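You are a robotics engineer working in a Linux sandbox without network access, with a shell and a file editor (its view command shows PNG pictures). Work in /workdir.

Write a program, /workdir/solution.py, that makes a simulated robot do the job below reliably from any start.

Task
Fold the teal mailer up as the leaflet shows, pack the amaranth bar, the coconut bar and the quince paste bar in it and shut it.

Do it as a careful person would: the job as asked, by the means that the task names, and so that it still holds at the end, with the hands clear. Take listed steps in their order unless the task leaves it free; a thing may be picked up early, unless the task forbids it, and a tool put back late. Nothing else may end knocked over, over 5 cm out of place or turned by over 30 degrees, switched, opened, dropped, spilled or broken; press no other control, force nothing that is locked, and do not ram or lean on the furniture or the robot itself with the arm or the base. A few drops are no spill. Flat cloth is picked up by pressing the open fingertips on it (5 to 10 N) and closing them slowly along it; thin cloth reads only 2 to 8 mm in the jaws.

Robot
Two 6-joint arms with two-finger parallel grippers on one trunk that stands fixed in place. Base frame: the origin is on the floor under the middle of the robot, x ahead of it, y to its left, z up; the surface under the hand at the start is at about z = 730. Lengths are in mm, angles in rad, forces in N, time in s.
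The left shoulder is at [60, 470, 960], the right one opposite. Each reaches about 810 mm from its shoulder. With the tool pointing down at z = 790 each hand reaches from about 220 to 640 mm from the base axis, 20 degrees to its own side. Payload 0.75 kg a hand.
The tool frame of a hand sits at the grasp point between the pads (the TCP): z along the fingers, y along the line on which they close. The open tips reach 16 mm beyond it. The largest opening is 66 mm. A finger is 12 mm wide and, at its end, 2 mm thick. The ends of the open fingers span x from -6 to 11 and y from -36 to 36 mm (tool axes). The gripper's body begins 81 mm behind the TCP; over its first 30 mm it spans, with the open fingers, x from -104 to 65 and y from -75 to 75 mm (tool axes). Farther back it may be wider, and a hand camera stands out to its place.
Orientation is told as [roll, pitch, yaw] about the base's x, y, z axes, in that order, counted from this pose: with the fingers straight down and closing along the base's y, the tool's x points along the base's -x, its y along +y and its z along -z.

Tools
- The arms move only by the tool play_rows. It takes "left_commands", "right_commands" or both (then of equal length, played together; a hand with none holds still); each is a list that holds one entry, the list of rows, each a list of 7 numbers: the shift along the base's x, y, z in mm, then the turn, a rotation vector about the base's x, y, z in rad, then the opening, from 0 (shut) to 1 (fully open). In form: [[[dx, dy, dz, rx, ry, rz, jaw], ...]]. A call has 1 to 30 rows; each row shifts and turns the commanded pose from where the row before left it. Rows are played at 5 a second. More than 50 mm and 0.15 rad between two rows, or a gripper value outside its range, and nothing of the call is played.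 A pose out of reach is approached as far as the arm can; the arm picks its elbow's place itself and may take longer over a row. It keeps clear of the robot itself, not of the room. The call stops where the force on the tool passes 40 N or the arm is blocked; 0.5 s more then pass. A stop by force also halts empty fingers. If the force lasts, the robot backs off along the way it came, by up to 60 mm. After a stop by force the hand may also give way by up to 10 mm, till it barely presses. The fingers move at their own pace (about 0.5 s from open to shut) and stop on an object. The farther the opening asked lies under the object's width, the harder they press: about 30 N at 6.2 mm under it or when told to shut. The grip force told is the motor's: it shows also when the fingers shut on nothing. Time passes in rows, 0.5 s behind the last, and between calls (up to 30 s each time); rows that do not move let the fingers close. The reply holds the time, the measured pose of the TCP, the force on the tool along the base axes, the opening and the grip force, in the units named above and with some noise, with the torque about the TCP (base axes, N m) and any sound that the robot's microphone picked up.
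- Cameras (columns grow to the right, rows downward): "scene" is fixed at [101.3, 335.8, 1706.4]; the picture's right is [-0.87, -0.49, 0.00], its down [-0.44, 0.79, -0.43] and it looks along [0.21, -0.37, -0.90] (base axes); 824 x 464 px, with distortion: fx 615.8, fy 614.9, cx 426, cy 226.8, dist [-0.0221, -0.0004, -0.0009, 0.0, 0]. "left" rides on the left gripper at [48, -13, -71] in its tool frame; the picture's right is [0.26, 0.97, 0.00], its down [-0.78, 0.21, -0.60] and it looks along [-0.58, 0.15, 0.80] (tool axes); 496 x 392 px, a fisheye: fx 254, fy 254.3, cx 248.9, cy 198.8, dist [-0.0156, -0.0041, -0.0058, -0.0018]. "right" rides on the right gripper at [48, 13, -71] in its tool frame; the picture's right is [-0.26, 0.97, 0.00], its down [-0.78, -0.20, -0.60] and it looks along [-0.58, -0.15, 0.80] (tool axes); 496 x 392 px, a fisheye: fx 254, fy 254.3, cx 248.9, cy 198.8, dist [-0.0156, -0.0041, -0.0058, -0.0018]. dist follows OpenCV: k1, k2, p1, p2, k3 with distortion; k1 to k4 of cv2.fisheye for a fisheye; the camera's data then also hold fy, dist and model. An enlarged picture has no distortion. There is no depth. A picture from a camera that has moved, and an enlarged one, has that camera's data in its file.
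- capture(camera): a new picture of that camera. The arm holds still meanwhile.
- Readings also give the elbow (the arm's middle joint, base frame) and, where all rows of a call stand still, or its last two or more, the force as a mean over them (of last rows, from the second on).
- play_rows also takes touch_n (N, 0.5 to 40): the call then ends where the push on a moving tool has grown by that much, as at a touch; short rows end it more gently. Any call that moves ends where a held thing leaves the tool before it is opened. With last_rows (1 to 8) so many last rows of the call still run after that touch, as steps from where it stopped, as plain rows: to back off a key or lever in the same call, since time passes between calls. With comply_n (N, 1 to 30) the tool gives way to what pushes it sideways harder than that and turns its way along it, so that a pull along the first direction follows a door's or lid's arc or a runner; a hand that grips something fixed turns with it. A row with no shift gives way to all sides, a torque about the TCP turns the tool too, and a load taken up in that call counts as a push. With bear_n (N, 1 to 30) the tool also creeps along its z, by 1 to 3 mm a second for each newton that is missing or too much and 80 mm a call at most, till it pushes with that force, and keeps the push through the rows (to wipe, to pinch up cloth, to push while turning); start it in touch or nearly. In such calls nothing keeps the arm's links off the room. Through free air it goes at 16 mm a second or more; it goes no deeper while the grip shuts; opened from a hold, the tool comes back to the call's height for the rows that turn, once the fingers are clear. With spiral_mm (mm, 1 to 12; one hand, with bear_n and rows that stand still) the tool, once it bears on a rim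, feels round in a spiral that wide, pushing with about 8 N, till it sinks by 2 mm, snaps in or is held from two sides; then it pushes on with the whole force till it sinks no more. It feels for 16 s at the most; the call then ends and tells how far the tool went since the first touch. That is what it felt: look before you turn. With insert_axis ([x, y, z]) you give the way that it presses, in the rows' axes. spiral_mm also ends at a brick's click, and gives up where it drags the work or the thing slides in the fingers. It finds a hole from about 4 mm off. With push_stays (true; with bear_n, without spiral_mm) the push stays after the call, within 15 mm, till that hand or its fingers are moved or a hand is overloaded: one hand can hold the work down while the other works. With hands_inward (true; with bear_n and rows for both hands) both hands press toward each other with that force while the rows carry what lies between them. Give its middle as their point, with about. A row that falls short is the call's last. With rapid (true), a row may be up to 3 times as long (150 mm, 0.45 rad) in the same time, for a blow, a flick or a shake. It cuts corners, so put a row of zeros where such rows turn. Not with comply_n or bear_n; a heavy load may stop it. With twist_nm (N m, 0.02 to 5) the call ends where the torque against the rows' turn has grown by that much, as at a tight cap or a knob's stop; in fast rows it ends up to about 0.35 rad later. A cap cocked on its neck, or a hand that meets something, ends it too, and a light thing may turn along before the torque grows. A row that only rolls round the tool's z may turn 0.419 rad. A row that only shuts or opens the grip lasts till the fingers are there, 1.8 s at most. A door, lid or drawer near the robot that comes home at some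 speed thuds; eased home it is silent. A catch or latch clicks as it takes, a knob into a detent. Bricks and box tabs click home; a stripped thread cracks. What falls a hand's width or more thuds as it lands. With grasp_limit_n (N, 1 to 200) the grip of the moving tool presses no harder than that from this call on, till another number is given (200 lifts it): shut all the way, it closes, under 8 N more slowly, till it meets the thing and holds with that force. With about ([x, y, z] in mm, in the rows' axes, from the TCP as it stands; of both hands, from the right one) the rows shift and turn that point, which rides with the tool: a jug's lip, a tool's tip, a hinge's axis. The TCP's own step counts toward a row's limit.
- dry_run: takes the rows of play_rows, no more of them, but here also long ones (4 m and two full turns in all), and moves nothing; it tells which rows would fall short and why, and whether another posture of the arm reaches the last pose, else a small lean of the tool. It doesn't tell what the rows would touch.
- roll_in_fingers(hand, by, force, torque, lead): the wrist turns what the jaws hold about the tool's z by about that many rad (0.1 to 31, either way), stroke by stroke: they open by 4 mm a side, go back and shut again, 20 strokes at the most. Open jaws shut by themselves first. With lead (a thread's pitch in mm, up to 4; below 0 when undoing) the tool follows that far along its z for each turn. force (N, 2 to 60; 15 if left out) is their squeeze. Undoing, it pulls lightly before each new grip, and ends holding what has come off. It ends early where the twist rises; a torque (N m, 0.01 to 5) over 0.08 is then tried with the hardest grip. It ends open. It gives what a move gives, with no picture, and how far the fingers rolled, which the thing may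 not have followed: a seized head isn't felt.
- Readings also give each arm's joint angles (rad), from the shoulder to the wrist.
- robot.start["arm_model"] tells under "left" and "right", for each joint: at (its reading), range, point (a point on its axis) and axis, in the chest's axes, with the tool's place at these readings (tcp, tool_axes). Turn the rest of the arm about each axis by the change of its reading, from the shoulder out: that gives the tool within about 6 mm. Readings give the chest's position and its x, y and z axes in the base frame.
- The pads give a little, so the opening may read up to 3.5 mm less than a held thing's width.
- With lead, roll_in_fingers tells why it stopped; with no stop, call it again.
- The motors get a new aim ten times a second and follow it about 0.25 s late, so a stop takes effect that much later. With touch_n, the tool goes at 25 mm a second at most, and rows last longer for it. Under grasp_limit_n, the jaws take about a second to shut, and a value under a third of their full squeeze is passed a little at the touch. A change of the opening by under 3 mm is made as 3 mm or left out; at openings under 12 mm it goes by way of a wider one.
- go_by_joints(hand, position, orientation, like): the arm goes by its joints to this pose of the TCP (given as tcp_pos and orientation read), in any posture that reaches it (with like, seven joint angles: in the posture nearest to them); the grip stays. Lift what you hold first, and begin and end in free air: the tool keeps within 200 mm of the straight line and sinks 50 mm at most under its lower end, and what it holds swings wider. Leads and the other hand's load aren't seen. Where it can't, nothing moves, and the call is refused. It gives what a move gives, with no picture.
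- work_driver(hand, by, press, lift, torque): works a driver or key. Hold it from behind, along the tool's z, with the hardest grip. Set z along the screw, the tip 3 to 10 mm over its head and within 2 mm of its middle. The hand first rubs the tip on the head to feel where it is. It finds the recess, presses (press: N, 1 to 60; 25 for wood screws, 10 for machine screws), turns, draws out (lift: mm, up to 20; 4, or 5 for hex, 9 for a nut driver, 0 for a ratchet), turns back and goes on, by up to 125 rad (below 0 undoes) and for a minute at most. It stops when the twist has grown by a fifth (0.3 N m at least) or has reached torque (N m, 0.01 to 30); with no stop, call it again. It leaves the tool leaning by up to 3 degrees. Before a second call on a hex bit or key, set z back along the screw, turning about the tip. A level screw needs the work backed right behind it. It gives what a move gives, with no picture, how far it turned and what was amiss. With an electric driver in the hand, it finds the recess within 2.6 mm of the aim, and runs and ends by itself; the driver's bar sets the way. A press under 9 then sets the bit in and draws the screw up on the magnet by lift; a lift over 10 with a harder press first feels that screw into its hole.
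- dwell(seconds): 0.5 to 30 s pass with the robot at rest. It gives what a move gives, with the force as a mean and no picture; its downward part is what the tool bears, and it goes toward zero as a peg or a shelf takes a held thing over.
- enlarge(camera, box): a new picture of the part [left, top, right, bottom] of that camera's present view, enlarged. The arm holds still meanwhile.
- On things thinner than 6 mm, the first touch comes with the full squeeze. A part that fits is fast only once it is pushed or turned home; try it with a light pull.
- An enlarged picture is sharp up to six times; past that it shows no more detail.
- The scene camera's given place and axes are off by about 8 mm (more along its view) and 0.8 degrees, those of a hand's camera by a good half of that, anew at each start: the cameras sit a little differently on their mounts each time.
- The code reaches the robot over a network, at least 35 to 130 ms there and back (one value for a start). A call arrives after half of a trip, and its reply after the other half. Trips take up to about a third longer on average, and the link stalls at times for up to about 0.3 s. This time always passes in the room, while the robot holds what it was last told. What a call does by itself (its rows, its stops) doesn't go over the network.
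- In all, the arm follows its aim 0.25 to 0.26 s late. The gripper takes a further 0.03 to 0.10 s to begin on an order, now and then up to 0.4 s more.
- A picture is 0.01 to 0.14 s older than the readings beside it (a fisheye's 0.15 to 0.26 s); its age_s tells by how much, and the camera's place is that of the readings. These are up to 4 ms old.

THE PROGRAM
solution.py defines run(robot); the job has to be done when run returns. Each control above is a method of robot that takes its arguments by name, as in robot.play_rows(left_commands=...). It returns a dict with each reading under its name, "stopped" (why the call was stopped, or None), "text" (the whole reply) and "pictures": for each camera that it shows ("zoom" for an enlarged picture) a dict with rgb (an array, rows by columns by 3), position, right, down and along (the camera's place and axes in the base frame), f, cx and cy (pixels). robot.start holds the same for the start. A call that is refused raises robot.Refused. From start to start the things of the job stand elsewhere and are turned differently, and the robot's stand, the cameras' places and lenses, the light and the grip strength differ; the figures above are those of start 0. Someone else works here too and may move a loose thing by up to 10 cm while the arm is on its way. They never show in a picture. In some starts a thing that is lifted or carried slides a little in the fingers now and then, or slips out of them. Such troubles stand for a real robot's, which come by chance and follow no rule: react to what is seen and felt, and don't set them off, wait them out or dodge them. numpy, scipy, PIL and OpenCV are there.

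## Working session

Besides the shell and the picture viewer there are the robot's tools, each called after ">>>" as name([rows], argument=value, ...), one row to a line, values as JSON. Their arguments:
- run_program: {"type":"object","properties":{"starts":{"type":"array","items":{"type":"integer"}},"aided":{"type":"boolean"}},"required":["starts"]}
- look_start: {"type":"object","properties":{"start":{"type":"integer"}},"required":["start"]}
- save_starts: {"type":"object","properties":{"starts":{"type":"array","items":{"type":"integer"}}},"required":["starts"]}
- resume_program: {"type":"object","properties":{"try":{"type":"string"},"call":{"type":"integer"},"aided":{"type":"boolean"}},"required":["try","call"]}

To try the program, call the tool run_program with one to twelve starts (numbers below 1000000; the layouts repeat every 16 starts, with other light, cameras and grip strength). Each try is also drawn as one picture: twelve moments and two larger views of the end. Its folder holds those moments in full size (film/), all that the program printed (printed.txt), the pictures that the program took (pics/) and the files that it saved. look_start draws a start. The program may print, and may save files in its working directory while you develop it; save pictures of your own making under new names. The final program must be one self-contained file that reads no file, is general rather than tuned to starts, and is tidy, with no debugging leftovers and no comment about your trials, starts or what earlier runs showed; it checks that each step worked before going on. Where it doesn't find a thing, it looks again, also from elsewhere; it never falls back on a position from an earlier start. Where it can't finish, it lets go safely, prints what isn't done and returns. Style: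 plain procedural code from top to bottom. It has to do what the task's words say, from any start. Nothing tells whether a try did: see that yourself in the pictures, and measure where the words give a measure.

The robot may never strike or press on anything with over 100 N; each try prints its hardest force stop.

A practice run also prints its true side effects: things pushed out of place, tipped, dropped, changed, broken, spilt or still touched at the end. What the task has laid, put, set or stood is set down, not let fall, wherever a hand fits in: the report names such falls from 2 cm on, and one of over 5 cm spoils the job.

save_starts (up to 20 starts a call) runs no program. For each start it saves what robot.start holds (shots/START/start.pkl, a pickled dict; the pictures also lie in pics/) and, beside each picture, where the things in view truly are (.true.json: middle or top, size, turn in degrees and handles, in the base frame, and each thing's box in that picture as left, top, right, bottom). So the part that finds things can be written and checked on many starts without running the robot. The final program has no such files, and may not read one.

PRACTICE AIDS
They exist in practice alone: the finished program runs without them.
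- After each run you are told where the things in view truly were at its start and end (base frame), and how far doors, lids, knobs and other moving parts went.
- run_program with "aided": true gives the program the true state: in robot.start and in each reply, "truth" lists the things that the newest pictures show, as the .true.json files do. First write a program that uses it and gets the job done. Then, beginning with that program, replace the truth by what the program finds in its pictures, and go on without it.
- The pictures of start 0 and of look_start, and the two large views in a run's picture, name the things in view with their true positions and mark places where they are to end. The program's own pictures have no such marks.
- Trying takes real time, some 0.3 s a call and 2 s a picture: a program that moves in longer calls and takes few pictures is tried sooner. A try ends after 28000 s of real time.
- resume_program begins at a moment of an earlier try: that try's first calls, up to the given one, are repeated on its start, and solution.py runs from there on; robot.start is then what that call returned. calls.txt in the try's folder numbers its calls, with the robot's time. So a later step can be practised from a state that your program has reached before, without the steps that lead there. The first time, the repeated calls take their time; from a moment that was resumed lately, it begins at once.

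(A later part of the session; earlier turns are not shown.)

```bash
cd /workdir; ls src dev; wc -l src/*.py; cat src/a_geom.py src/b_arm.py
```

```text
dev:
b0.py
b1.py
base.py
cal_all.pkl
dry.py
e1.py
e10.py
e2.py
e3.py
e4.py
e5.py
e6.py
e7.py
e8.py
e9.py
ed.py
exp.py
exp1.txt
f1.py
f10.py
f11.py
f12.py
f13.py
f14.py
f15.py
f16.py
f17.py
f18.py
f2.py
f3.py
f4.py
f5.py
f6.py
f7.py
f8.py
f9.py
g1.py
g2.py
g3.py
g4.py
g5.py
h1.py
h2.py
hand.py
harness.py
kin.py
lay.py
lg.sh
lib.py
lib2.py
mk.sh
model.py
mont.py
mot.py
mot2.py
opt.py
p1.py
p10.py
p11.py
p2.py
p3.py
p4.py
p5.py
p6.py
p7.py
p8.py
p9.py
pic.py
pk.py
pk2.py
pl.py
pl2.py
rect.png
rect.py
rect2.py
sec.sh
src_old
sweep.py
t1.py
t10.py
t11.py
t2.py
t3.py
t4.py
t5.py
t6.py
t7.py
t8.py
t9.py
u1.py
u2.py
u3.py
u4.py
v1.py
v2.py
v3.py
w1.py
w2.py
w3.py
w4.py
w5.py

src:
a_geom.py
b_arm.py
c_see.py
d_track.py
e_drag.py
f_fold.py
g_sides.py
h_lid.py
i_bars.py
j_pack.py
k_main.py
   168 src/a_geom.py
   262 src/b_arm.py
   244 src/c_see.py
   261 src/d_track.py
   101 src/e_drag.py
   204 src/f_fold.py
   276 src/g_sides.py
   137 src/h_lid.py
   123 src/i_bars.py
   313 src/j_pack.py
    74 src/k_main.py
  2163 total
import re
import time
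from itertools import chain, product
from types import SimpleNamespace

import cv2
import numpy as np
from scipy.optimize import least_squares
from scipy.spatial.transform import Rotation

LEFT, RIGHT = 'left', 'right'
SIDE = {LEFT: 1, RIGHT: -1}
OTHER = {LEFT: RIGHT, RIGHT: LEFT}
UP = np.array([0., 0., 1.])

world = SimpleNamespace()                       # robot, newest reply, scene camera, who holds what
box = SimpleNamespace()                         # the mailer's place and crease angles
arms = {hand: SimpleNamespace() for hand in SIDE}


class Amiss(Exception):
    """A step has not gone as planned."""


# ---------------------------------------------------------------- geometry

def unit(v):
    return np.asarray(v, float) / np.linalg.norm(v)


def turn_by(vector):
    return cv2.Rodrigues(np.asarray(vector, float))[0]


def turn_of(matrix):
    return Rotation.from_matrix(matrix).as_rotvec()


def about_y(angle):
    c, s = np.cos(angle), np.sin(angle)
    return np.array([[c, 0, s], [0, 1, 0], [-s, 0, c]])


def about_z(angle):
    c, s = np.cos(angle), np.sin(angle)
    return np.array([[c, -s, 0], [s, c, 0], [0, 0, 1]])


def heading(matrix):
    return np.arctan2(matrix[1, 0], matrix[0, 0])


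def inside(polygon, points):
    a, b = polygon[None], np.roll(polygon, -1, 0)[None]
    x, y = points[:, :1], points[:, 1:2]
    cut = a[..., 0] + (b[..., 0] - a[..., 0]) * (y - a[..., 1]) / (b[..., 1] - a[..., 1] + 1e-9)
    return (((a[..., 1] > y) != (b[..., 1] > y)) & (x < cut)).sum(1) % 2 == 1


# ---------------------------------------------------------------- the mailer
# The mailer's frame lies in the middle of its floor: x to the right wall, y to the lid, z up.

HALF_CARD = 1.5


def mailer_panels():
    """Each panel's parent, a point on its crease, the crease's direction and its flat outline."""
    def mirrored(half):
        return half + [(-x, y) for x, y in half[::-1]]

    table = {
        'floor': (None, (0, 0), (0, 0), mirrored([(83.3, -51.5), (83.3, 51.5)])),
        'front': ('floor', (0, -51.5), (-1, 0), mirrored(
            [(1, -99.2), (6, -100.8), (9.4, -104.4), (11.2, -110.1), (80.3, -110.1), (80.3, -51.5)])),
        'back': ('floor', (0, 51.5), (1, 0), mirrored([(80.3, 51.5), (80.3, 110.6)])),
        'lid': ('back', (0, 110.6), (1, 0), mirrored([(72.6, 110.6), (72.6, 210)])),
        'tuck': ('lid', (0, 210), (1, 0), mirrored(
            [(67.5, 210), (67.5, 241.4), (65.9, 249.3), (61, 256.6), (54.2, 261.2), (45.7, 262.9)]))}
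    for hand, side in SIDE.items():
        for name, parent, crease, outline in (
                ('outer', 'floor', 83.3,
                 [(83.3, -51.6), (89, -53), (142.4, -53), (142.4, 53), (89, 53), (83.3, 51.6)]),
                ('top', hand + ' outer', 142.4, [(142.4, -48.7), (149.2, -48.4), (149.2, 48.4), (142.4, 48.7)]),
                ('inner', hand + ' top', 149.2, [(149.2, -48.4), (205.6, -45.5), (205.6, 45.5), (149.2, 48.4)]),
                ('front ear', 'front', 79.9,
                 [(79.9, -108), (101.8, -106.8), (127, -92.4), (127, -59), (122.8, -54.7), (79.9, -54.7)]),
                ('back ear', 'back', 79.9,
                 [(79.9, 54.7), (122.8, 54.7), (127, 59), (127, 92.4), (101.8, 106.8), (79.9, 108)]),
                ('wing', 'lid', 72.1,
                 [(72.1, 113.4), (80, 114.4), (85.8, 116.7), (96.6, 123.6), (105.8, 132.6), (114, 143),
                  (121.9, 155.6), (121.9, 186), (72.1, 204.2)])):
            table[f'{hand} {name}'] = (parent, (-side * crease, 0), (0, side),
                                       [(-side * x, y) for x, y in outline][::-side])
    return {name: SimpleNamespace(parent=parent, pivot=np.array([*pivot, 0.]), axis=np.array([*axis, 0.]),
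                                  outline=np.array(outline, float))
            for name, (parent, pivot, axis, outline) in table.items()}


PANELS = mailer_panels()


def panel_frames(angles):
    """Turn and shift that bring each panel from the flat blank to its folded place."""
    frames = {None: (np.eye(3), np.zeros(3))}
    for name, panel in PANELS.items():
        fold = turn_by(panel.axis * np.radians(angles.get(name, 0)))
        turn, shift = frames[panel.parent]
        frames[name] = (turn @ fold, turn @ (panel.pivot - fold @ panel.pivot) + shift)
    del frames[None]
    return frames


def edge_samples():
    """Points along the rims of both faces of all panels: their panel's number, place and direction."""
    found = []
    for number, panel in enumerate(PANELS.values()):
        steps = np.roll(panel.outline, -1, 0) - panel.outline
        beyond = panel.outline + steps / 2 + [.8 * unit([y, -x]) for x, y in steps]
        panel.creased = np.any([inside(other.outline, beyond) for other in PANELS.values()], 0)
        for start, step in zip(panel.outline, steps):
            count = int(np.linalg.norm(step) / 4.5)
            found += [(number, *(start + step * (i + .5) / count), face, *unit(step), 0)
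                      for i in range(count) for face in (-HALF_CARD, HALF_CARD)]
    found = np.array(found)
    return found[:, 0].astype(int), found[:, 1:4], found[:, 4:7]


EDGE_PANEL, EDGE_POINT, EDGE_ALONG = edge_samples()


def at(x, y, z):
    """A point of the mailer's frame in the base frame."""
    return box.centre + box.turn @ [x, y, z]


def table_height():
    return box.centre[2] - HALF_CARD


def in_box(point):
    return (point - box.centre) @ box.turn


def on_panel(name, point, angles=None):
    """Where a point of the flat blank is now, or would be with some crease angles changed."""
    turn, shift = panel_frames({**box.angles, **(angles or {})})[name]
    return at(*(turn @ np.asarray(point, float) + shift))


def tilt(lean, toward):
    side = np.radians(toward)
    return turn_by(np.radians(lean) * np.array([-np.sin(side), np.cos(side), 0]))


def leaning(lean, toward, spin):
    """Fingers down, the camera on the side `spin`, the wrist leant to the side `toward` (degrees)."""
    return tilt(lean, toward) @ about_z(np.radians(spin)) @ np.diag([1., -1, -1])


def tool(hand, lean, toward, spin, second_lean=(0, 0)):
    """The same in the mailer's frame, and then leant to another side: told for the right hand, mirrored for the left."""
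    turn = tilt(*second_lean) @ leaning(lean, toward, spin)
    return box.turn @ (turn if hand == RIGHT else np.diag([-1, 1, 1]) @ turn @ np.diag([1, -1, 1]))


def own(hand, x, y, z=0.):
    """A point told for the right hand's half of the mailer, in this hand's half."""
    return np.array([-SIDE[hand] * x, y, z], float)

# ---------------------------------------------------------------- the arms

DOWN = np.diag([-1., 1., -1.])                  # the tool's axes at orientation zero
TIP = np.array([3.5, 0, 17.3])                  # between the fingers' ends, in the tool frame
OPENING = 66.
LINKS = np.array([(0, 0, 0), (60, 0, 300), (0, 0, 0), (0, 0, 300), (0, 0, 0), (0, 0, 200.)])
STIFFNESS = np.array([240, 265, 227, 60, 80, 20.])              # N m per rad
FRICTION = np.array([3.5, 17.3, 7.8, 4.6, 4.9, 5.8]) * 1e-3     # how far a moving joint trails for it
SHOULDER_STOP, ELBOW_STRAIGHT = 1.215, .3
HAND_BODY = [((-36, -92, -200), (36, 92, -62)), ((-128, -45, -200), (78, 45, -60))]    # with a margin, in the tool frame
OPEN_FINGERS = [((-32, -62, -90), (32, 62, 0))]
ERROR_SPREAD = np.array([.02, .02, .02, .04, .04, .04, 4, 4, 3, 1.5, 1.5, 1.5])


def shoulder(hand):
    return np.array([60., 470 * SIDE[hand], 960])


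def forward(hand, joints):
    place, turn = shoulder(hand), np.eye(3)
    for number, (angle, link) in enumerate(zip(joints, LINKS)):
        turn = turn @ (about_y(angle) if number in (1, 2, 4) else about_z(-SIDE[hand] * angle))
        place = place + turn @ link
    return place, turn


def inverse(hand, place, turn, near=None):
    """The joint angles for a pose of the TCP, or None out of reach."""
    side, upper, bend = SIDE[hand], np.hypot(60, 300), np.arctan2(60, 300)
    wrist = place - 200 * turn[:, 2] - shoulder(hand)
    span = np.linalg.norm(wrist)
    if span > upper + 299.5:
        return None
    swing = np.arctan2(wrist[1], wrist[0])
    lift = (np.arctan2(np.hypot(*wrist[:2]), wrist[2]) - bend
            - np.arccos(np.clip((upper ** 2 + span ** 2 - 300 ** 2) / (2 * upper * span), -1, 1)))
    elbow = np.pi + bend - np.arccos(np.clip((upper ** 2 + 300 ** 2 - span ** 2) / (600 * upper), -1, 1))
    rest = (about_z(swing) @ about_y(lift + elbow)).T @ turn
    postures = [np.array([-side * swing, lift, elbow, -side * np.arctan2(g * rest[1, 2], g * rest[0, 2]),
                          g * np.arccos(np.clip(rest[2, 2], -1, 1)),
                          -side * np.arctan2(g * rest[2, 1], -g * rest[2, 0])]) for g in (1, -1)]
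    return postures[0] if near is None else min(postures, key=lambda q: np.abs(q - near)[3:5].sum())


def take_in(reply):
    world.reply = reply
    world.clicks += 'heard: click' in reply['text']


def read_pose(hand):
    reply = world.reply
    return (np.array(reply[hand + '_tcp_pos'], float),
            Rotation.from_euler('xyz', reply[hand + '_orientation']).as_matrix() @ DOWN)


def read_joints(hand):
    told = np.delete(np.array(world.reply[hand + '_joint angles'], float), 2)
    exact = inverse(hand, *read_pose(hand), told)
    return told if exact is None else exact


def tip_at(hand, joints, errors=None):
    """The fingertips' true pose at these readings, given the arm's measured errors."""
    errors = arms[hand].errors if errors is None else errors
    place, turn = forward(hand, joints + errors[:6])
    return place + errors[6:9] + turn @ (errors[9:] + TIP), turn


def tip_pose(hand, joints=None):
    place, turn = tip_at(hand, read_joints(hand) if joints is None else joints)
    return place + arms[hand].offset, turn


def joints_for(hand, tip, turn, near=None):
    arm = arms[hand]
    joints = inverse(hand, tip - arm.offset - arm.errors[6:9] - turn @ (arm.errors[9:] + TIP), turn, near)
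    if joints is None or joints[1] - arm.errors[1] > SHOULDER_STOP or joints[2] - arm.errors[2] < ELBOW_STRAIGHT:
        raise Amiss(f'a place is out of the {hand} arm\'s reach')
    return joints - arm.errors[:6]


def giving(joints, work):
    """How far the soft joints give under the load whose work (N m) at a posture is `work`."""
    return np.array([work(joints + nudge) - work(joints) for nudge in 1e-5 * np.eye(6)]) / 1e-5 / STIFFNESS


def leads(hand, joints):
    """How far the command has to be ahead of each joint, when it rises and when it falls."""
    def weight(q):
        place, turn = forward(hand, q)
        return 3.01 * np.cos(q[1]) - .6 * np.sin(q[1]) + .00525 * place[2] - .606 * turn[2, 2] - .019 * turn[2, 0]

    sag = giving(joints, weight)
    return sag + np.outer([1, -1], FRICTION + .22 * np.abs(sag)) + arms[hand].extra_leads


def trail(hand):
    """How far the commanded joints are ahead of the read ones."""
    joints = read_joints(hand)
    commanded = inverse(hand, *arms[hand].command, joints)
    return leads(hand, joints).mean(0) if commanded is None else commanded - joints


def anchor(hand):
    """Plan on from where the arm has really got to, without load."""
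    arm = arms[hand]
    arm.joints = arm.aim = read_joints(hand)
    arm.travelled, arm.push = np.zeros(6), np.zeros(3)
    rising, falling = leads(hand, arm.joints)
    arm.slack = np.clip((trail(hand) - falling) / (rising - falling), 0, 1)


def rows_between(start, end, jaw):
    """Rows from one commanded pose to another."""
    shift, twist = end[0] - start[0], turn_of(end[1] @ start[1].T)
    count = int(max(np.linalg.norm(shift) / 48, np.linalg.norm(twist) / .145)) + 1
    return [[*map(float, shift / count), *map(float, twist / count), float(jaw)]] * count


def row_to(hand, joints, jaw, push):
    """The rows to one posture: each joint's command is led by its friction, its sag and the push."""
    arm = arms[hand]
    aim = joints + (giving(joints, lambda q: tip_at(hand, q)[0] @ push / 1000) if push.any() else 0)
    change = aim - arm.aim
    moves = np.abs(change) > .0012
    arm.slack = np.where(moves, change > 0, arm.slack)
    arm.travelled = np.where(moves, change + arm.travelled * (change * arm.travelled > 0), arm.travelled)
    rising, falling = leads(hand, joints)
    start, arm.command = arm.command, forward(hand, aim + falling + arm.slack * (rising - falling))
    arm.aim, arm.joints, arm.jaw, arm.push = np.where(moves, aim, arm.aim), joints, jaw, push
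    return rows_between(start, arm.command, jaw)


def rows_to(hand, tip=None, turn=None, jaw=None, push=None, step=10):
    """Rows straight from the planned pose to a new one; what isn't given is kept."""
    arm, rows = arms[hand], []
    (old_tip, old_turn), old_jaw, old_push = tip_pose(hand, arm.joints), arm.jaw, arm.push
    arm.turn = arm.turn if turn is None else turn
    shift = np.zeros(3) if tip is None else tip - old_tip
    twist = turn_of(arm.turn @ old_turn.T)
    opening = 0 if jaw is None else jaw - old_jaw
    load = np.zeros(3) if push is None else push - old_push
    count = int(max(np.linalg.norm(shift) / step, 130 * np.linalg.norm(twist) / step, np.linalg.norm(load) / 4.1)) + 1
    for part in np.arange(1, count + 1) / count:
        joints = joints_for(hand, old_tip + shift * part, turn_by(twist * part) @ old_turn, arm.joints)
        rows += row_to(hand, joints, np.clip(old_jaw + opening * part, 0, 1), old_push + load * part)
    return rows


def command_outright(hand, joints):
    """Go to these joint angles; after it the commanded pose is known, whatever it was before."""
    arm = arms[hand]
    arm.command = forward(hand, joints)
    take_in(world.robot.go_by_joints(
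        hand=hand, position=arm.command[0].tolist(), like=np.insert(joints, 2, 0).tolist(),
        orientation=Rotation.from_matrix(arm.command[1] @ DOWN).as_euler('xyz').tolist()))
    anchor(hand)


def resync(hand):
    """After a stop or another call that has changed the commanded pose by itself."""
    command_outright(hand, read_joints(hand) + leads(hand, read_joints(hand)).mean(0))


def rows_on(hand, left_over):
    """After a stop: rows that lead back to the plan, and on through the rows that are left of it."""
    arm = arms[hand]
    plan, (place, turn) = dict(vars(arm)), arm.command
    for row in left_over[::-1]:
        place, turn = place - row[:3], turn_by(row[3:6]).T @ turn
    resync(hand)
    rows = rows_between(arm.command, (place, turn), left_over[0][6] if left_over else arm.jaw) + left_over
    vars(arm).update(plan)
    return rows


def play(rows, **options):
    """Play the rows of one hand or both. Card that springs out from between loose fingers ends a call, but not the move."""
    length = max(map(len, rows.values()))
    rows = {hand: part + [[0.] * 6 + part[-1][6:]] * (length - len(part)) for hand, part in rows.items()}
    for first in range(0, length, 30):
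        take_in(world.robot.play_rows(
            **{hand + '_commands': [part[first:first + 30]] for hand, part in rows.items()}, **options))
        sprung = re.search(r'row (\d+) \((\w+) hand\): the held thing left', world.reply['stopped'] or '')
        if sprung and sprung[2] != world.holder and not world.carried:
            return play({hand: rows_on(hand, rows.get(hand, [])[first + int(sprung[1]):]) for hand in SIDE})
        if world.reply['stopped'] or 'out of reach' in world.reply['text']:
            raise Amiss(f'a move was cut short ({world.reply["stopped"] or "out of reach"})')


def move(hand, *tips, **how):
    play({hand: [row for tip in tips or [None] for row in rows_to(hand, tip, **how)]})


def set_jaw(hand, jaw, **options):
    """Open or shut the fingers where they are."""
    arms[hand].jaw = jaw
    play({hand: [[0.] * 6 + [float(jaw)]] * 3}, **options)


def learn_leads(hand):
    """After a move through free air: how far each joint has trailed in the direction that it went."""
    arm, behind = arms[hand], trail(hand)
    rising = arm.travelled > 0
    miss = np.clip(behind - np.where(rising, *leads(hand, arm.joints)), -.012, .012) * (np.abs(arm.travelled) > .015)
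    arm.extra_leads = arm.extra_leads + miss * np.where([rising, ~rising], .5, .1)
    anchor(hand)


def place_tip(hand, tip, turn=None, jaw=None, tries=2, step=15):
    """Straight through free air, and once more if the tip isn't there."""
    for _ in range(tries):
        anchor(hand)
        move(hand, tip, turn=turn, jaw=jaw, step=step)
        learn_leads(hand)
        if np.linalg.norm(tip_pose(hand)[0] - tip) < 1:
            break


def rows_by_joints(hand, tip, turn, jaw):
    arm = arms[hand]
    anchor(hand)
    start, goal = arm.joints, joints_for(hand, tip, turn)
    count = int(max(np.linalg.norm(tip - tip_pose(hand)[0]) / 40, np.abs(goal - start).max() / .13)) + 1
    arm.turn = turn
    return [row for i in range(count)
            for row in row_to(hand, start + (goal - start) * (i + 1) / count, arm.jaw if jaw is None else jaw, arm.push)]


def travel(hand, tip, turn, jaw=None):
    """A long way through free air, straight in the joints."""
    travel_both({hand: (tip, turn, jaw)})


def travel_both(goals):
    play({hand: rows_by_joints(hand, *goal) for hand, goal in goals.items()})
    for hand in goals:
        learn_leads(hand)


def touch_down(hand, point, force):
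    """Lower the tip onto a level face at this point and press; the height at which it stands."""
    play({hand: rows_to(hand, point, step=6) + rows_to(hand, push=-force * UP)})
    return tip_pose(hand)[0][2]


def lift(hand, height, step=20):
    anchor(hand)
    move(hand, tip_pose(hand)[0] + height * UP, step=step)


def draw_back(hand, length, step=20):
    """Leave along the fingers' own line."""
    anchor(hand)
    tip, turn = tip_pose(hand)
    move(hand, tip - length * turn[:, 2], step=step)


def wait(seconds):
    take_in(world.robot.dwell(seconds=seconds))
```

```bash
cd /workdir; cat src/c_see.py src/d_track.py
```

```text
# ---------------------------------------------------------------- pictures

def project(picture, points, camera):
    """Pixels of points, for a camera pose (place, axes) given in the points' frame."""
    q = (np.atleast_2d(points) - camera[0]) @ camera[1]
    model, k = picture.get('model'), picture.get('dist')
    if model == 'fisheye':
        off = np.hypot(q[:, 0], q[:, 1]) + 1e-9
        angle = np.arctan2(off, q[:, 2])
        x, y = q[:, :2].T * angle * np.polyval([*k[3::-1], 1], angle ** 2) / off
    else:
        x, y = q[:, :2].T / np.maximum(q[:, 2], 1e-3)
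        if model is not None:
            r2 = np.minimum(x * x + y * y, 2)
            gain = 1 + r2 * (k[0] + r2 * (k[1] + r2 * k[4]))
            x, y = (x * gain + 2 * k[2] * x * y + k[3] * (r2 + 2 * x * x),
                    y * gain + k[2] * (r2 + 2 * y * y) + 2 * k[3] * x * y)
    return np.column_stack([picture['f'] * x + picture['cx'], picture.get('fy', picture['f']) * y + picture['cy']])


def told_camera(picture):
    axes = np.column_stack([picture['right'], picture['down'], picture['along']]).astype(float)
    u, _, v = np.linalg.svd(axes)
    return np.array(picture['position'], float), u @ v


def sample(image, pixels):
    """Values of a one-channel image at pixels of any shape; nan outside it."""
    flat = pixels.reshape(-1, pixels.shape[-2], 2).astype(np.float32)
    values = cv2.remap(image, flat[..., 0], flat[..., 1], cv2.INTER_LINEAR, borderValue=float('nan'))
    return values.reshape(pixels.shape[:-1])


def arm_parts(hand, tip, turn, joints, width):
    """Clouds of points whose hulls enclose an arm: the fingers, the hand's body, the forearm and the upper arm."""
    def block(xs, ys, zs):
        return np.array([(x, y, z) for x in xs for y in ys for z in zs], float)

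    def finger(side, ups):
        return np.vstack([block(np.linspace(-3 - .34 * up, 10 + .21 * up + 5 * (up > 50), 3),
                                side * (width / 2 + np.linspace(-1, min(2.5 + .41 * up, 25), 3)), [TIP[2] + 1 - up])
                          for up in ups])

    parts = [finger(side, ups) for side in (1, -1) for ups in ((0, 25, 50), (56, 70, 90))]
    body = [block((-25, 25), (-80, 80), (-100, -70)), block((-118, 68), (-32, 32), (-140, -68)),
            block((-38, 38), (-38, 38), (-205, -135))]
    ball = block(*[(-45, 45)] * 3)
    wrist, elbow = tip - turn @ (TIP + 200 * UP), shoulder(hand) + about_z(-SIDE[hand] * joints[0]) @ about_y(joints[1]) @ LINKS[1]
    return ([(part - TIP) @ turn.T + tip for part in parts + body]
            + [np.vstack([ball + wrist, ball + elbow]), np.vstack([ball + elbow, ball + shoulder(hand)])])


def without_cast(rgb, source):
    """A picture's channels, with the colour cast taken out that the grey things in all pictures from this source have shown."""
    image, casts = cv2.GaussianBlur(rgb.astype(np.float32), (0, 0), .6), world.casts.setdefault(source, [])
    grey = (image.min(2) > .83 * image.max(2)) & (image.min(2) > 70) & (image.max(2) < 245)
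    if grey.sum() > 2000:
        casts.append(np.median(image[grey] / image[grey].mean(1, keepdims=True), 0))
    gain = 1 / np.median(casts or [np.ones(3)], 0).astype(np.float32)
    return cv2.split(np.minimum(image * gain, 255 * gain.min()))       # what is overexposed stays white


def prepare(picture, source, camera, hiding):
    """Add per pixel the amounts of teal and of warm colour, their shares of the brightness,
    and how far the view is free of the `hiding` clouds."""
    r, g, b = picture['channels'] = without_cast(picture['rgb'], source)
    picture['teal'] = .6 * g + .4 * b - r, (np.minimum(g, 1.15 * b) - r) / (g + 25)
    picture['warm'] = r - np.minimum(g, b), 1.5 * (r - np.minimum(g, b)) / (r + 25)
    picture['free'] = free = np.full(r.shape, 9999, np.float32)
    for distance, cloud in sorted(((np.linalg.norm(cloud - camera[0], axis=1).min(), cloud) for cloud in hiding),
                                  key=lambda pair: -pair[0]):
        cloud = (cloud[:, None] + cloud[None]).reshape(-1, 3) / 2
        ahead = (cloud - camera[0]) @ camera[1][:, 2] > .15 * np.linalg.norm(cloud - camera[0], axis=1)
        if ahead.sum() > 2:
            hull = cv2.convexHull(np.round(project(picture, cloud[ahead], camera)).astype(np.int32))
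            cv2.fillConvexPoly(free, hull, float(distance))
    if picture.get('model') == 'fisheye':
        rows, columns = np.indices(r.shape)
        free[np.hypot(columns - picture['cx'], rows - picture['cy']) > .485 * r.shape[1]] = 0
    return picture


def edge_points(angles, chosen=slice(None)):
    """The sample points on the panels' rims, in the mailer's frame, and the rims' directions."""
    turns, shifts = (np.array(part)[EDGE_PANEL[chosen]] for part in zip(*panel_frames(angles).values()))
    return np.einsum('nij,nj->ni', turns, EDGE_POINT[chosen]) + shifts, np.einsum('nij,nj->ni', turns, EDGE_ALONG[chosen])


def first_hits(eye, points, angles):
    """For rays from the eye through points: how far the card is (1 at the point), and whether it is teal there."""
    nearest, teal = np.full(len(points), np.inf), np.zeros(len(points), bool)
    for panel, (turn, shift) in zip(PANELS.values(), panel_frames(angles).values()):
        source, rays = (eye - shift) @ turn, (points - eye) @ turn + 1e-9
        face = (np.clip(source[2], -HALF_CARD, HALF_CARD) - source[2]) / rays[:, 2]
        face[~inside(panel.outline, source[:2] + face[:, None] * rays[:, :2]) | (face <= 0)] = np.inf
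        starts, steps = panel.outline - source[:2], np.roll(panel.outline, -1, 0) - panel.outline
        skew = rays[:, :1] * steps[:, 1] - rays[:, 1:2] * steps[:, 0]
        rim = (starts[:, 0] * steps[:, 1] - starts[:, 1] * steps[:, 0]) / skew
        share = (starts[:, 0] * rays[:, 1:2] - starts[:, 1] * rays[:, :1]) / skew
        rim[(np.abs(share - .5) > .5) | (np.abs(source[2] + rim * rays[:, 2:]) > HALF_CARD) | (rim <= 0)] = np.inf
        reach = np.minimum(face, rim.min(1))
        teal = np.where(reach < nearest, (face == reach) | panel.creased[rim.argmin(1)], teal)
        nearest = np.minimum(nearest, reach)
    return nearest, teal


def edge_pixels(picture, camera, angles):
    """For the rim points where teal is seen to end: their numbers, pixels, outward directions and pixels per mm."""
    points, along = edge_points(angles)
    pixels, distance = project(picture, points, camera), np.linalg.norm(points - camera[0], axis=1)
    chosen = np.flatnonzero((sample(picture['free'], pixels[None])[0] > distance) & ((points - camera[0]) @ camera[1][:, 2] > 10))
    points, along, pixels, distance = points[chosen], along[chosen], pixels[chosen], distance[chosen]
    aside = np.cross((points - camera[0]) / distance[:, None], along)
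    lengthwise = np.linalg.norm(aside, axis=1)
    aside /= lengthwise[:, None] + 1e-9
    reach, teal = (part.reshape(4, -1) for part in first_hits(
        camera[0], np.vstack([points + way * aside for way in (-1.8, -.4, .4, 1.8)]), angles))
    usable = ((teal[0] == teal[1]) & (teal[1] != teal[2]) & (teal[2] == teal[3]) & (lengthwise > .3)
              & (np.abs(reach[1:3] - 1).min(0) * distance < 6))
    tangent = project(picture, points + along, camera) - pixels
    across = np.column_stack([tangent[:, 1], -tangent[:, 0]]) / (np.linalg.norm(tangent, axis=1)[:, None] + 1e-9)
    across *= np.sign(((project(picture, points + aside, camera) - pixels) * across).sum(1) * (teal[1] - .5))[:, None]
    return chosen[usable], pixels[usable], across[usable], picture['f'] / distance[usable]


def find_edges(colour, pixels, outward, reach):
    """From each pixel, the way along `outward` to where a colour ends; nan if not within `reach` pixels."""
    steps = np.arange(-np.ceil(reach.max()) - 3, np.ceil(reach.max()) + 3.1, .5)
    probes = pixels[:, None] + outward[:, None] * steps[None, :, None]
    amount, share = (sample(image, probes) for image in colour)
    middle = steps[5:-5]
    fall = np.nan_to_num(amount[:, 3:-7] - amount[:, 7:-3]) / (np.nan_to_num(amount[:, :-10]).clip(0) + 20)
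    good = (share[:, :-10] > .2) & (np.minimum(share[:, 10:], share[:, 8:-2]) < .6 * share[:, :-10])
    score = np.where(good & (np.abs(middle) < reach[:, None] + .5), fall * np.exp(-.35 * (middle / reach[:, None]) ** 2), 0)
    best, rows = np.clip(score.argmax(1), 1, len(middle) - 2), np.arange(len(pixels))
    before, peak, after = fall[rows, best - 1], fall[rows, best], fall[rows, best + 1]
    fine = np.clip(.5 * (before - after) / np.minimum(before - 2 * peak + after, -1e-6), -1, 1)
    return np.where(score.max(1) > .12, middle[best] + .5 * fine, np.nan)


def support(picture, camera, angles, missing):
    """How well the picture shows the outline that these crease angles give; a point not found counts as `missing`."""
    chosen, pixels, outward, scale = edge_pixels(picture, camera, angles)
    if not len(chosen):
        return 0
    ways = find_edges(picture['teal'], pixels, outward, np.clip(3 * scale, 2.5, 45))
    return np.nan_to_num(1 / (1 + (ways / scale / 2) ** 2), nan=missing).sum()


def fit_outline(picture, camera, angles, spread, loose=None, reaches=(12, 8, 5, 3, 2, 1.5), pivot=(0, 0, 0)):
    """Refine a camera's pose in the mailer's frame, and the crease angles named in `loose`.

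    `spread` tells how far the pose may be off (shifts in mm, turns about `pivot` in rad) and
    `loose` the same for angles. Gives the pose, the angles, the number of outline points that
    fit, and their share of those that should be seen."""
    names, pivot = list(loose or {}), np.asarray(pivot, float)
    spread = np.array([*spread, *[loose[name] for name in names]], float)
    nudges = np.diag([.02] * 3 + [1e-4] * 3 + [.02] * len(names))

    def state(x):
        turn = turn_by(x[3:6])
        return ((pivot + turn @ (camera[0] - pivot) + x[:3], turn @ camera[1]),
                {**angles, **{name: angles.get(name, 0) + change for name, change in zip(names, x[6:])}})

    def misses(x):
        pose, folded = state(x)
        return ((project(picture, edge_points(folded, chosen)[0], pose) - targets) * outward).sum(1) / noise

    x, fitting, expected = np.zeros(len(spread)), 0, 1
    for reach in reaches:
        chosen, pixels, outward, scale = edge_pixels(picture, *state(x))
        if len(chosen) < 8:
            break
        ways, expected = find_edges(picture['teal'], pixels, outward, np.clip(reach * scale, 2.5, 45)), len(chosen)
        targets = pixels + outward * np.nan_to_num(ways)[:, None]
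        found = ~np.isnan(ways) & (sample(picture['free'], (targets + 2 * outward)[None])[0] > picture['f'] / scale)
        chosen, targets, outward, noise = chosen[found], targets[found], outward[found], np.hypot(.6, .5 * scale[found])
        if len(chosen) < 8:
            break
        for _ in range(3):
            miss = misses(x)
            slopes = np.column_stack([(misses(x + nudge) - miss) / nudge.sum() for nudge in nudges])
            weight = .3 / (1 + (miss / max(reach / 2.5, .8)) ** 2)
            information = (slopes.T * weight) @ slopes + np.diag(spread ** -2)
            x = x - np.linalg.solve(information, (slopes.T * weight) @ miss + x / spread ** 2)
        fitting = int((np.abs(misses(x)) < 1.2).sum())
    return *state(x), fitting, fitting / expected


# The fingers as the hand's camera sees them: outline points in the tool frame and their directions.

def finger_outline(width):
    points, directions = [], []
    for side in (1, -1):
        face = width / 2 - .08
        for a in np.linspace(2, 36, 18):
            points.append([8.5 + .209 * a, side * (face + .99 + .408 * a), TIP[2] - a])
            directions.append([.209, side * .408, -1])
        for a in np.linspace(.15, .85, 7):
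            points.append([8.5 - 10.05 * a, side * face, TIP[2]])
            directions.append([1, 0, 0])
        for a in np.linspace(2, 44, 18):
            points.append([-1.55 - .339 * a, side * (face + .088 * a), TIP[2] - a])
            directions.append([.339, -side * .088, 1])
    return np.array(points), np.array(directions)


def measure_mount(hand, picture):
    """Where the hand's camera really sits in the tool frame, from the open fingers in its picture."""
    place, turn = read_pose(hand)
    told = told_camera(picture)
    nominal = ((told[0] - place) @ turn, turn.T @ told[1])
    points, directions = finger_outline(world.reply[hand + '_width'])

    def mount(x):
        return nominal[0] + x[:3], turn_by(x[3:]) @ nominal[1]

    def outline(x):
        pixels = project(picture, points, mount(x))
        tangent = project(picture, points + .1 * directions, mount(x)) - pixels
        across = np.column_stack([tangent[:, 1], -tangent[:, 0]]) / np.linalg.norm(tangent, axis=1)[:, None]
        middles = np.repeat(pixels.reshape(2, -1, 2).mean(1), len(points) // 2, 0)
        return pixels, across * np.sign(((pixels - middles) * across).sum(1))[:, None]

    def contrast(x):
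        pixels, out = outline(x)
        return np.nansum(np.clip(sample(shade, pixels + 3 * out) - sample(shade, pixels - 3 * out), -.5, .5))

    bright = cv2.GaussianBlur(picture['rgb'].astype(np.float32), (0, 0), .6).max(2)
    shade, sideways = np.log(bright + 30), np.arange(-10, 10.1, 1.25)
    x = max((np.r_[nominal[1] @ [a, b, c], 0, 0, 0] for a in sideways for b in sideways for c in (-9, -4.5, 0, 4.5, 9)),
            key=contrast)
    for reach in (7, 4, 2, 2):
        pixels, out = outline(x)
        steps = np.arange(-reach - 1, reach + 1.1, .25)
        values = sample(bright, pixels[:, None] + out[:, None] * steps[None, :, None])
        rise = np.nan_to_num(values[:, 4:] - values[:, :-4])
        targets, clear = pixels + out * steps[2:-2][rise.argmax(1), None], rise.max(1) > 8
        x = least_squares(lambda x: np.r_[((project(picture, points, mount(x)) - targets) * out).sum(1) * clear,
                                          x / [8, 8, 8, .008, .008, .008]],
                          x, loss='cauchy', f_scale=max(.7, reach / 5), x_scale=[1, 1, 1, .005, .005, .005]).x
    return mount(x)


# ---------------------------------------------------------------- keeping track of the mailer

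TABLE, TABLE_MIDDLE = 730., (400, -100)
GRID_STEP = 4.
GRID = np.stack(np.meshgrid(np.arange(-100, 1000, GRID_STEP), np.arange(-800, 600, GRID_STEP), indexing='ij'), -1)


def from_above(image, picture, camera, height):
    """An image laid out on the level plane at this height, one value per grid cell."""
    points = np.column_stack([GRID.reshape(-1, 2), np.full(GRID[..., 0].size, height)])
    pixels = project(picture, points, camera)
    pixels[(points - camera[0]) @ camera[1][:, 2] < 20] = -9
    return sample(image, pixels.reshape(GRID.shape))


def search_mailer(picture, camera, turns, radius):
    """The place whose outline covers the teal best, within `radius` of the present one, and how well."""
    teal = from_above(np.where(picture['free'] < 9999, np.nan, picture['teal'][1]), picture, camera, box.centre[2])
    evidence = np.where(np.isnan(teal), 0, np.where(teal > .22, 1, -.5)).astype(np.float32)
    far = np.linalg.norm(GRID - box.centre[:2], axis=2) > radius
    frames, eye, best = panel_frames(box.angles), camera[0] - box.centre, (-np.inf,)
    for change in turns:
        turn, shape = about_z(change) @ box.turn, np.zeros((161, 161), np.uint8)
        for name, panel in PANELS.items():
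            corners = (np.pad(panel.outline, ((0, 0), (0, 1))) @ frames[name][0].T + frames[name][1]) @ turn.T
            shadow = corners + (corners - eye) * corners[:, 2:] / (eye[2] - corners[:, 2:])
            cv2.fillPoly(shape, [np.round((shadow[:, 1::-1] / GRID_STEP + 80) * 16).astype(np.int32)], 1, shift=4)
        pattern = 2. * shape - cv2.dilate(shape, np.ones((11, 11), np.uint8))
        match = np.where(far, -np.inf, cv2.filter2D(evidence, -1, pattern.astype(np.float32), borderType=0))
        cell = np.unravel_index(match.argmax(), match.shape)
        if match[cell] > best[0]:
            best = (match[cell], np.array([*GRID[cell], box.centre[2]]), turn, match[cell] / shape.sum())
    return best[1:]


def in_box_frame(camera):
    return in_box(camera[0]), box.turn.T @ camera[1]


def hiding_parts(viewer=None):
    """The parts of the arms that can be in a camera's way; for a hand's own camera, only its fingers."""
    return [part for hand in SIDE for part in arm_parts(
        hand, *tip_pose(hand), read_joints(hand), world.reply[hand + '_width'])[:4 if hand == viewer else None]]


def scene_view():
    return prepare(world.robot.capture(camera='scene')['pictures']['scene'], 'scene', world.scene_camera, hiding_parts())


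def scene_zoom(points, margin):
    """An enlarged scene picture of these points and `margin` mm around them."""
    picture = world.scene_picture
    height, width = picture['rgb'].shape[:2]
    pixels = project(picture, points, world.scene_camera)
    room = margin * picture['f'] / np.linalg.norm(np.mean(points, 0) - world.scene_camera[0])
    low, high = pixels.min(0) - room, pixels.max(0) + room
    half = np.array([width, height]) / 2 * np.clip(((high - low) / [width, height]).max(), 1 / 6, .99)
    middle = np.clip((low + high) / 2, half, [width, height] - half)
    area = [float(v) for v in (*(middle - half), *(middle + half))]
    picture = world.robot.enlarge(camera='scene', box=area)['pictures']['zoom']
    return prepare(picture, 'scene', world.scene_camera, hiding_parts())


def spot_mailer(turns, radius, margin):
    """Seek the mailer in the scene picture, the arms out of the way; gives an enlarged picture and the match's quality."""
    travel_both({hand: (arm.waiting_places[0], DOWN, None) for hand, arm in arms.items()})
    box.centre, box.turn, quality = search_mailer(scene_view(), world.scene_camera, np.radians(turns), radius)
    picture = scene_zoom(edge_points(box.angles)[0] @ box.turn.T + box.centre, margin)
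    stand_aside()
    return picture, quality


def set_box_by(seen, camera):
    """Put the mailer where a camera, seen at this pose in its frame, says."""
    box.turn = about_z(heading(camera[1] @ seen[1].T))
    box.centre = np.array([*(camera[0] - box.turn @ seen[0])[:2], box.centre[2]])


def doubts(spread=4):
    """How far each crease that has been bent and is not locked may be from the angle that it is thought to have."""
    return {name: spread for name in PANELS if name in box.angles and name not in box.locked}


def best_choice(picture, camera, angles, choices):
    """The crease angles, as they are or changed by the choice that the picture supports best."""
    return max([{**angles, **choice} for choice in ({}, *choices)], key=lambda angles: support(picture, camera, angles, -.5))


def find_again(radius, turn, creases=()):
    """Find the mailer with the scene camera, if it may be so many mm and degrees off, and these creases at any angle."""
    picture = spot_mailer(np.arange(-turn, turn + 1, 3), radius, 25)[0]
    seen, angles = fit_outline(picture, in_box_frame(world.scene_camera), box.angles, (6, 6, .01, 1e-5, 1e-5, .05), doubts())[:2]
    for name in creases:
        marks = {angle: support(picture, seen, {**angles, name: angle}, 0) - .3 * abs(angle - angles[name])
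                 for angle in (angles[name], *range(-50, 111, 5))}
        marks[angles[name]] += 10
        angles[name] = box.angles[name] = max(marks, key=marks.get)
    set_box_by(seen, world.scene_camera)


def hand_view(hand):
    """A picture from the hand's camera at rest, and where that camera is thought to be."""
    time.sleep(.25)
    picture = world.robot.capture(camera=hand)['pictures'][hand]
    if not hasattr(arms[hand], 'mount'):
        arms[hand].mount = measure_mount(hand, picture)
    hiding = hiding_parts(hand)
    if hand == LEFT and world.carried:
        tip, turn = tip_pose(hand)
        level = about_z(heading(turn))
        hiding.append(tip + np.array([(x, y, z) for x in (-54, 54) for y in (-21, 21) for z in (-8, 15)]) @ level.T)
    return prepare(picture, hand, hand_camera(hand), hiding), hand_camera(hand)


def hand_camera(hand):
    (tip, turn), mount = tip_pose(hand), arms[hand].mount
    return tip + turn @ (mount[0] - TIP), turn @ mount[1]


def tip_by_camera(hand, camera):
    mount = arms[hand].mount
    turn = camera[1] @ mount[1].T
    return camera[0] - turn @ (mount[0] - TIP), turn


def sighting_misses(hand, sightings, errors):
    misses = [errors / ERROR_SPREAD]
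    for joints, seen_tip, seen_turn in sightings:
        tip, turn = tip_at(hand, joints, errors)
        misses += [(tip - seen_tip) / 1.5, turn_of(turn @ seen_turn.T) / .008]
    return np.concatenate(misses)


def look(hand, choices=()):
    """Measure with the hand's camera where the mailer lies beside its fingertips, and its crease angles.

    `choices` lists what some of these angles may be. If the outline fits badly, the mailer and
    then its creases are sought in a wider range. Gives the picture."""
    arms[hand].offset = np.zeros(3)
    picture, camera = hand_view(hand)
    tip, fits = in_box(tip_pose(hand)[0]), []

    def fit(seen, angles):
        return fit_outline(picture, seen, angles, (4, 4, 2, .012, .012, .025), doubts(), pivot=tip)

    for far, loose in ((0, 0), (15, .1), (6, 12)):
        seen, angles = in_box_frame(camera), box.angles
        if far:
            seen, angles = fit_outline(picture, seen, angles, (far, far, 2, .005, .005, far / 200), doubts(loose),
                                       reaches=(26, 20, 14), pivot=tip)[:2]
        if choices:
            angles = best_choice(picture, *fit(seen, angles)[:2], choices)
        fits.append(fit(seen, angles))
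        looked(hand, *fits[-1][2:], tip_by_camera(hand, fits[-1][0])[0] - tip, fits[-1][1])  #D
        if fits[-1][3] > .75:
            break
    seen, angles, fitting, share = max(fits, key=lambda fit: fit[2] * fit[3])
    if fitting < 20 or share < .55:
        raise Amiss(f'the {hand} camera does not see the mailer as it should lie')
    box.angles, box.turn = angles, about_z(heading(camera[1] @ seen[1].T))
    shift = tip_pose(hand)[0] - at(*tip_by_camera(hand, seen)[0])
    box.centre, arms[hand].offset = box.centre + shift * [1, 1, 0], -shift * UP
    return picture


def measure(hand, crease, low, high, step=4):
    box.angles.setdefault(crease, 0)
    look(hand, [{crease: angle} for angle in range(low, high + 1, step)])
    return box.angles[crease]


# ---------------------------------------------------------------- getting ready

def aside(hand, x=350, y=290):
    return np.array([x, y * SIDE[hand] - 30, 960.])


def stand_aside(*hands):
    travel_both({hand: (aside(hand), DOWN, None) for hand in hands or SIDE})


def places_out_of_view(hand):
    """Where a hand can wait for a scene picture, first the places in which its arm hides least of the work."""
    work = np.array([(x, y, TABLE) for x in range(240, 601, 20) for y in range(-260, 161, 20)])

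    def hidden_share(tip):
        parts = arm_parts(hand, tip, DOWN, joints_for(hand, tip, DOWN), OPENING)
        free = prepare(dict(world.scene_picture), 'scene', world.scene_camera, parts)['free']
        return np.mean(sample(free, project(world.scene_picture, work, world.scene_camera)[None]) < 9999)

    places = [aside(hand), aside(hand, 410, 470), aside(hand, 370, 640), aside(hand, 280, 740)]
    return sorted(places, key=lambda tip: max(hidden_share(tip), .15))


def begin(robot):
    world.robot, world.reply = robot, robot.start
    world.clicks = world.misses = 0
    world.holder = world.carried = world.last_taken = None
    world.casts, world.set_on, world.packed = {}, {}, []
    world.bar_points = np.zeros((0, 3))
    world.scene_picture = robot.start['pictures']['scene']
    world.scene_camera = told_camera(world.scene_picture)
    box.centre, box.turn, box.angles = np.array([*TABLE_MIDDLE, TABLE + HALF_CARD]), np.eye(3), {}
    box.rolled_over, box.locked = set(), set()
    for hand, arm in arms.items():
        arm.errors, arm.offset = np.zeros(12), np.zeros(3)
        arm.extra_leads = np.zeros((2, 6)) + [0, -.0066, .001, .001, -.001, 0]
        arm.jaw, arm.turn, arm.waiting_places = .95, DOWN, places_out_of_view(hand)
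        command_outright(hand, joints_for(hand, aside(hand), DOWN))


def find_blank():
    """Find the flat blank in the scene picture; gives that camera's pose in the blank's frame."""
    box.centre = np.array([*TABLE_MIDDLE, box.centre[2]])
    picture, quality = spot_mailer(np.arange(0, 360, 4), 500, 40)
    if quality < .35:
        for arm in arms.values():               # for the next look the arms wait elsewhere
            arm.waiting_places.append(arm.waiting_places.pop(0))
        raise Amiss('the flat mailer is not to be seen')
    seen = in_box_frame(world.scene_camera)
    seen = fit_outline(picture, seen, {}, (20, 20, 12, .005, .005, .05), reaches=(20, 14, 9, 6))[0]
    return fit_outline(picture, seen, {}, (20, 20, 12, .012, .012, .05))[0]


def survey():
    """Look at the flat blank from several poses; that gives its place, the arms' errors and the scene camera's."""
    scene_seen, sightings = find_blank(), {hand: [] for hand in SIDE}
    middle = np.array([np.clip(box.centre[0], 330, 380), np.clip(box.centre[1], -110, -40), box.centre[2]])
    for hand, side in SIDE.items():
        for place, lean, spin in (((40, 70, 150), 18, 0), ((10, 20, 100), 35, -55), ((60, 50, 110), 25, 35)):
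            travel(hand, middle + np.multiply(place, (1, side, 1)), leaning(lean, 100 * side, 180 + spin * side))
            picture, camera = hand_view(hand)
            centre, turn, _ = search_mailer(picture, camera, np.radians(np.arange(-10, 11, 2.5)), 70)
            seen = (camera[0] - centre) @ turn, turn.T @ camera[1]
            seen = fit_outline(picture, seen, {}, (15, 15, 12, .06, .06, .06), reaches=(25, 18, 12, 8))[0]
            seen, _, fitting, share = fit_outline(picture, seen, {}, (15, 15, 12, .06, .06, .06))
            if fitting >= 50 and share >= .6:
                sightings[hand].append((read_joints(hand), *tip_by_camera(hand, seen)))
        stand_aside(hand)
        if not sightings[hand]:
            raise Amiss(f'the {hand} camera does not see the mailer')
    before, after = (project(world.scene_picture, EDGE_POINT, seen) for seen in (scene_seen, find_blank()))
    note('survey moved px', np.abs(after - before).max().round(2))  #D
    if np.abs(after - before).max() > 3:
        raise Amiss('the mailer has moved meanwhile')

    def placed(x, hand):
        return [(joints, x[:3] + about_z(x[3]) @ tip, about_z(x[3]) @ turn) for joints, tip, turn in sightings[hand]]

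    def misses(x):
        return np.concatenate([[(x[2] - TABLE - HALF_CARD) / 3]] + [
            sighting_misses(hand, placed(x, hand), errors) for hand, errors in zip(SIDE, x[4:].reshape(2, -1))])

    x = least_squares(misses, np.r_[box.centre, heading(box.turn), np.zeros(24)], loss='soft_l1',
                      x_scale=np.r_[5, 5, 5, .02, ERROR_SPREAD, ERROR_SPREAD]).x
    box.centre, box.turn = x[:3], about_z(x[3])
    world.scene_camera = at(*scene_seen[0]), box.turn @ scene_seen[1]
    for hand, errors in zip(SIDE, x[4:].reshape(2, -1)):
        arms[hand].errors = errors
```

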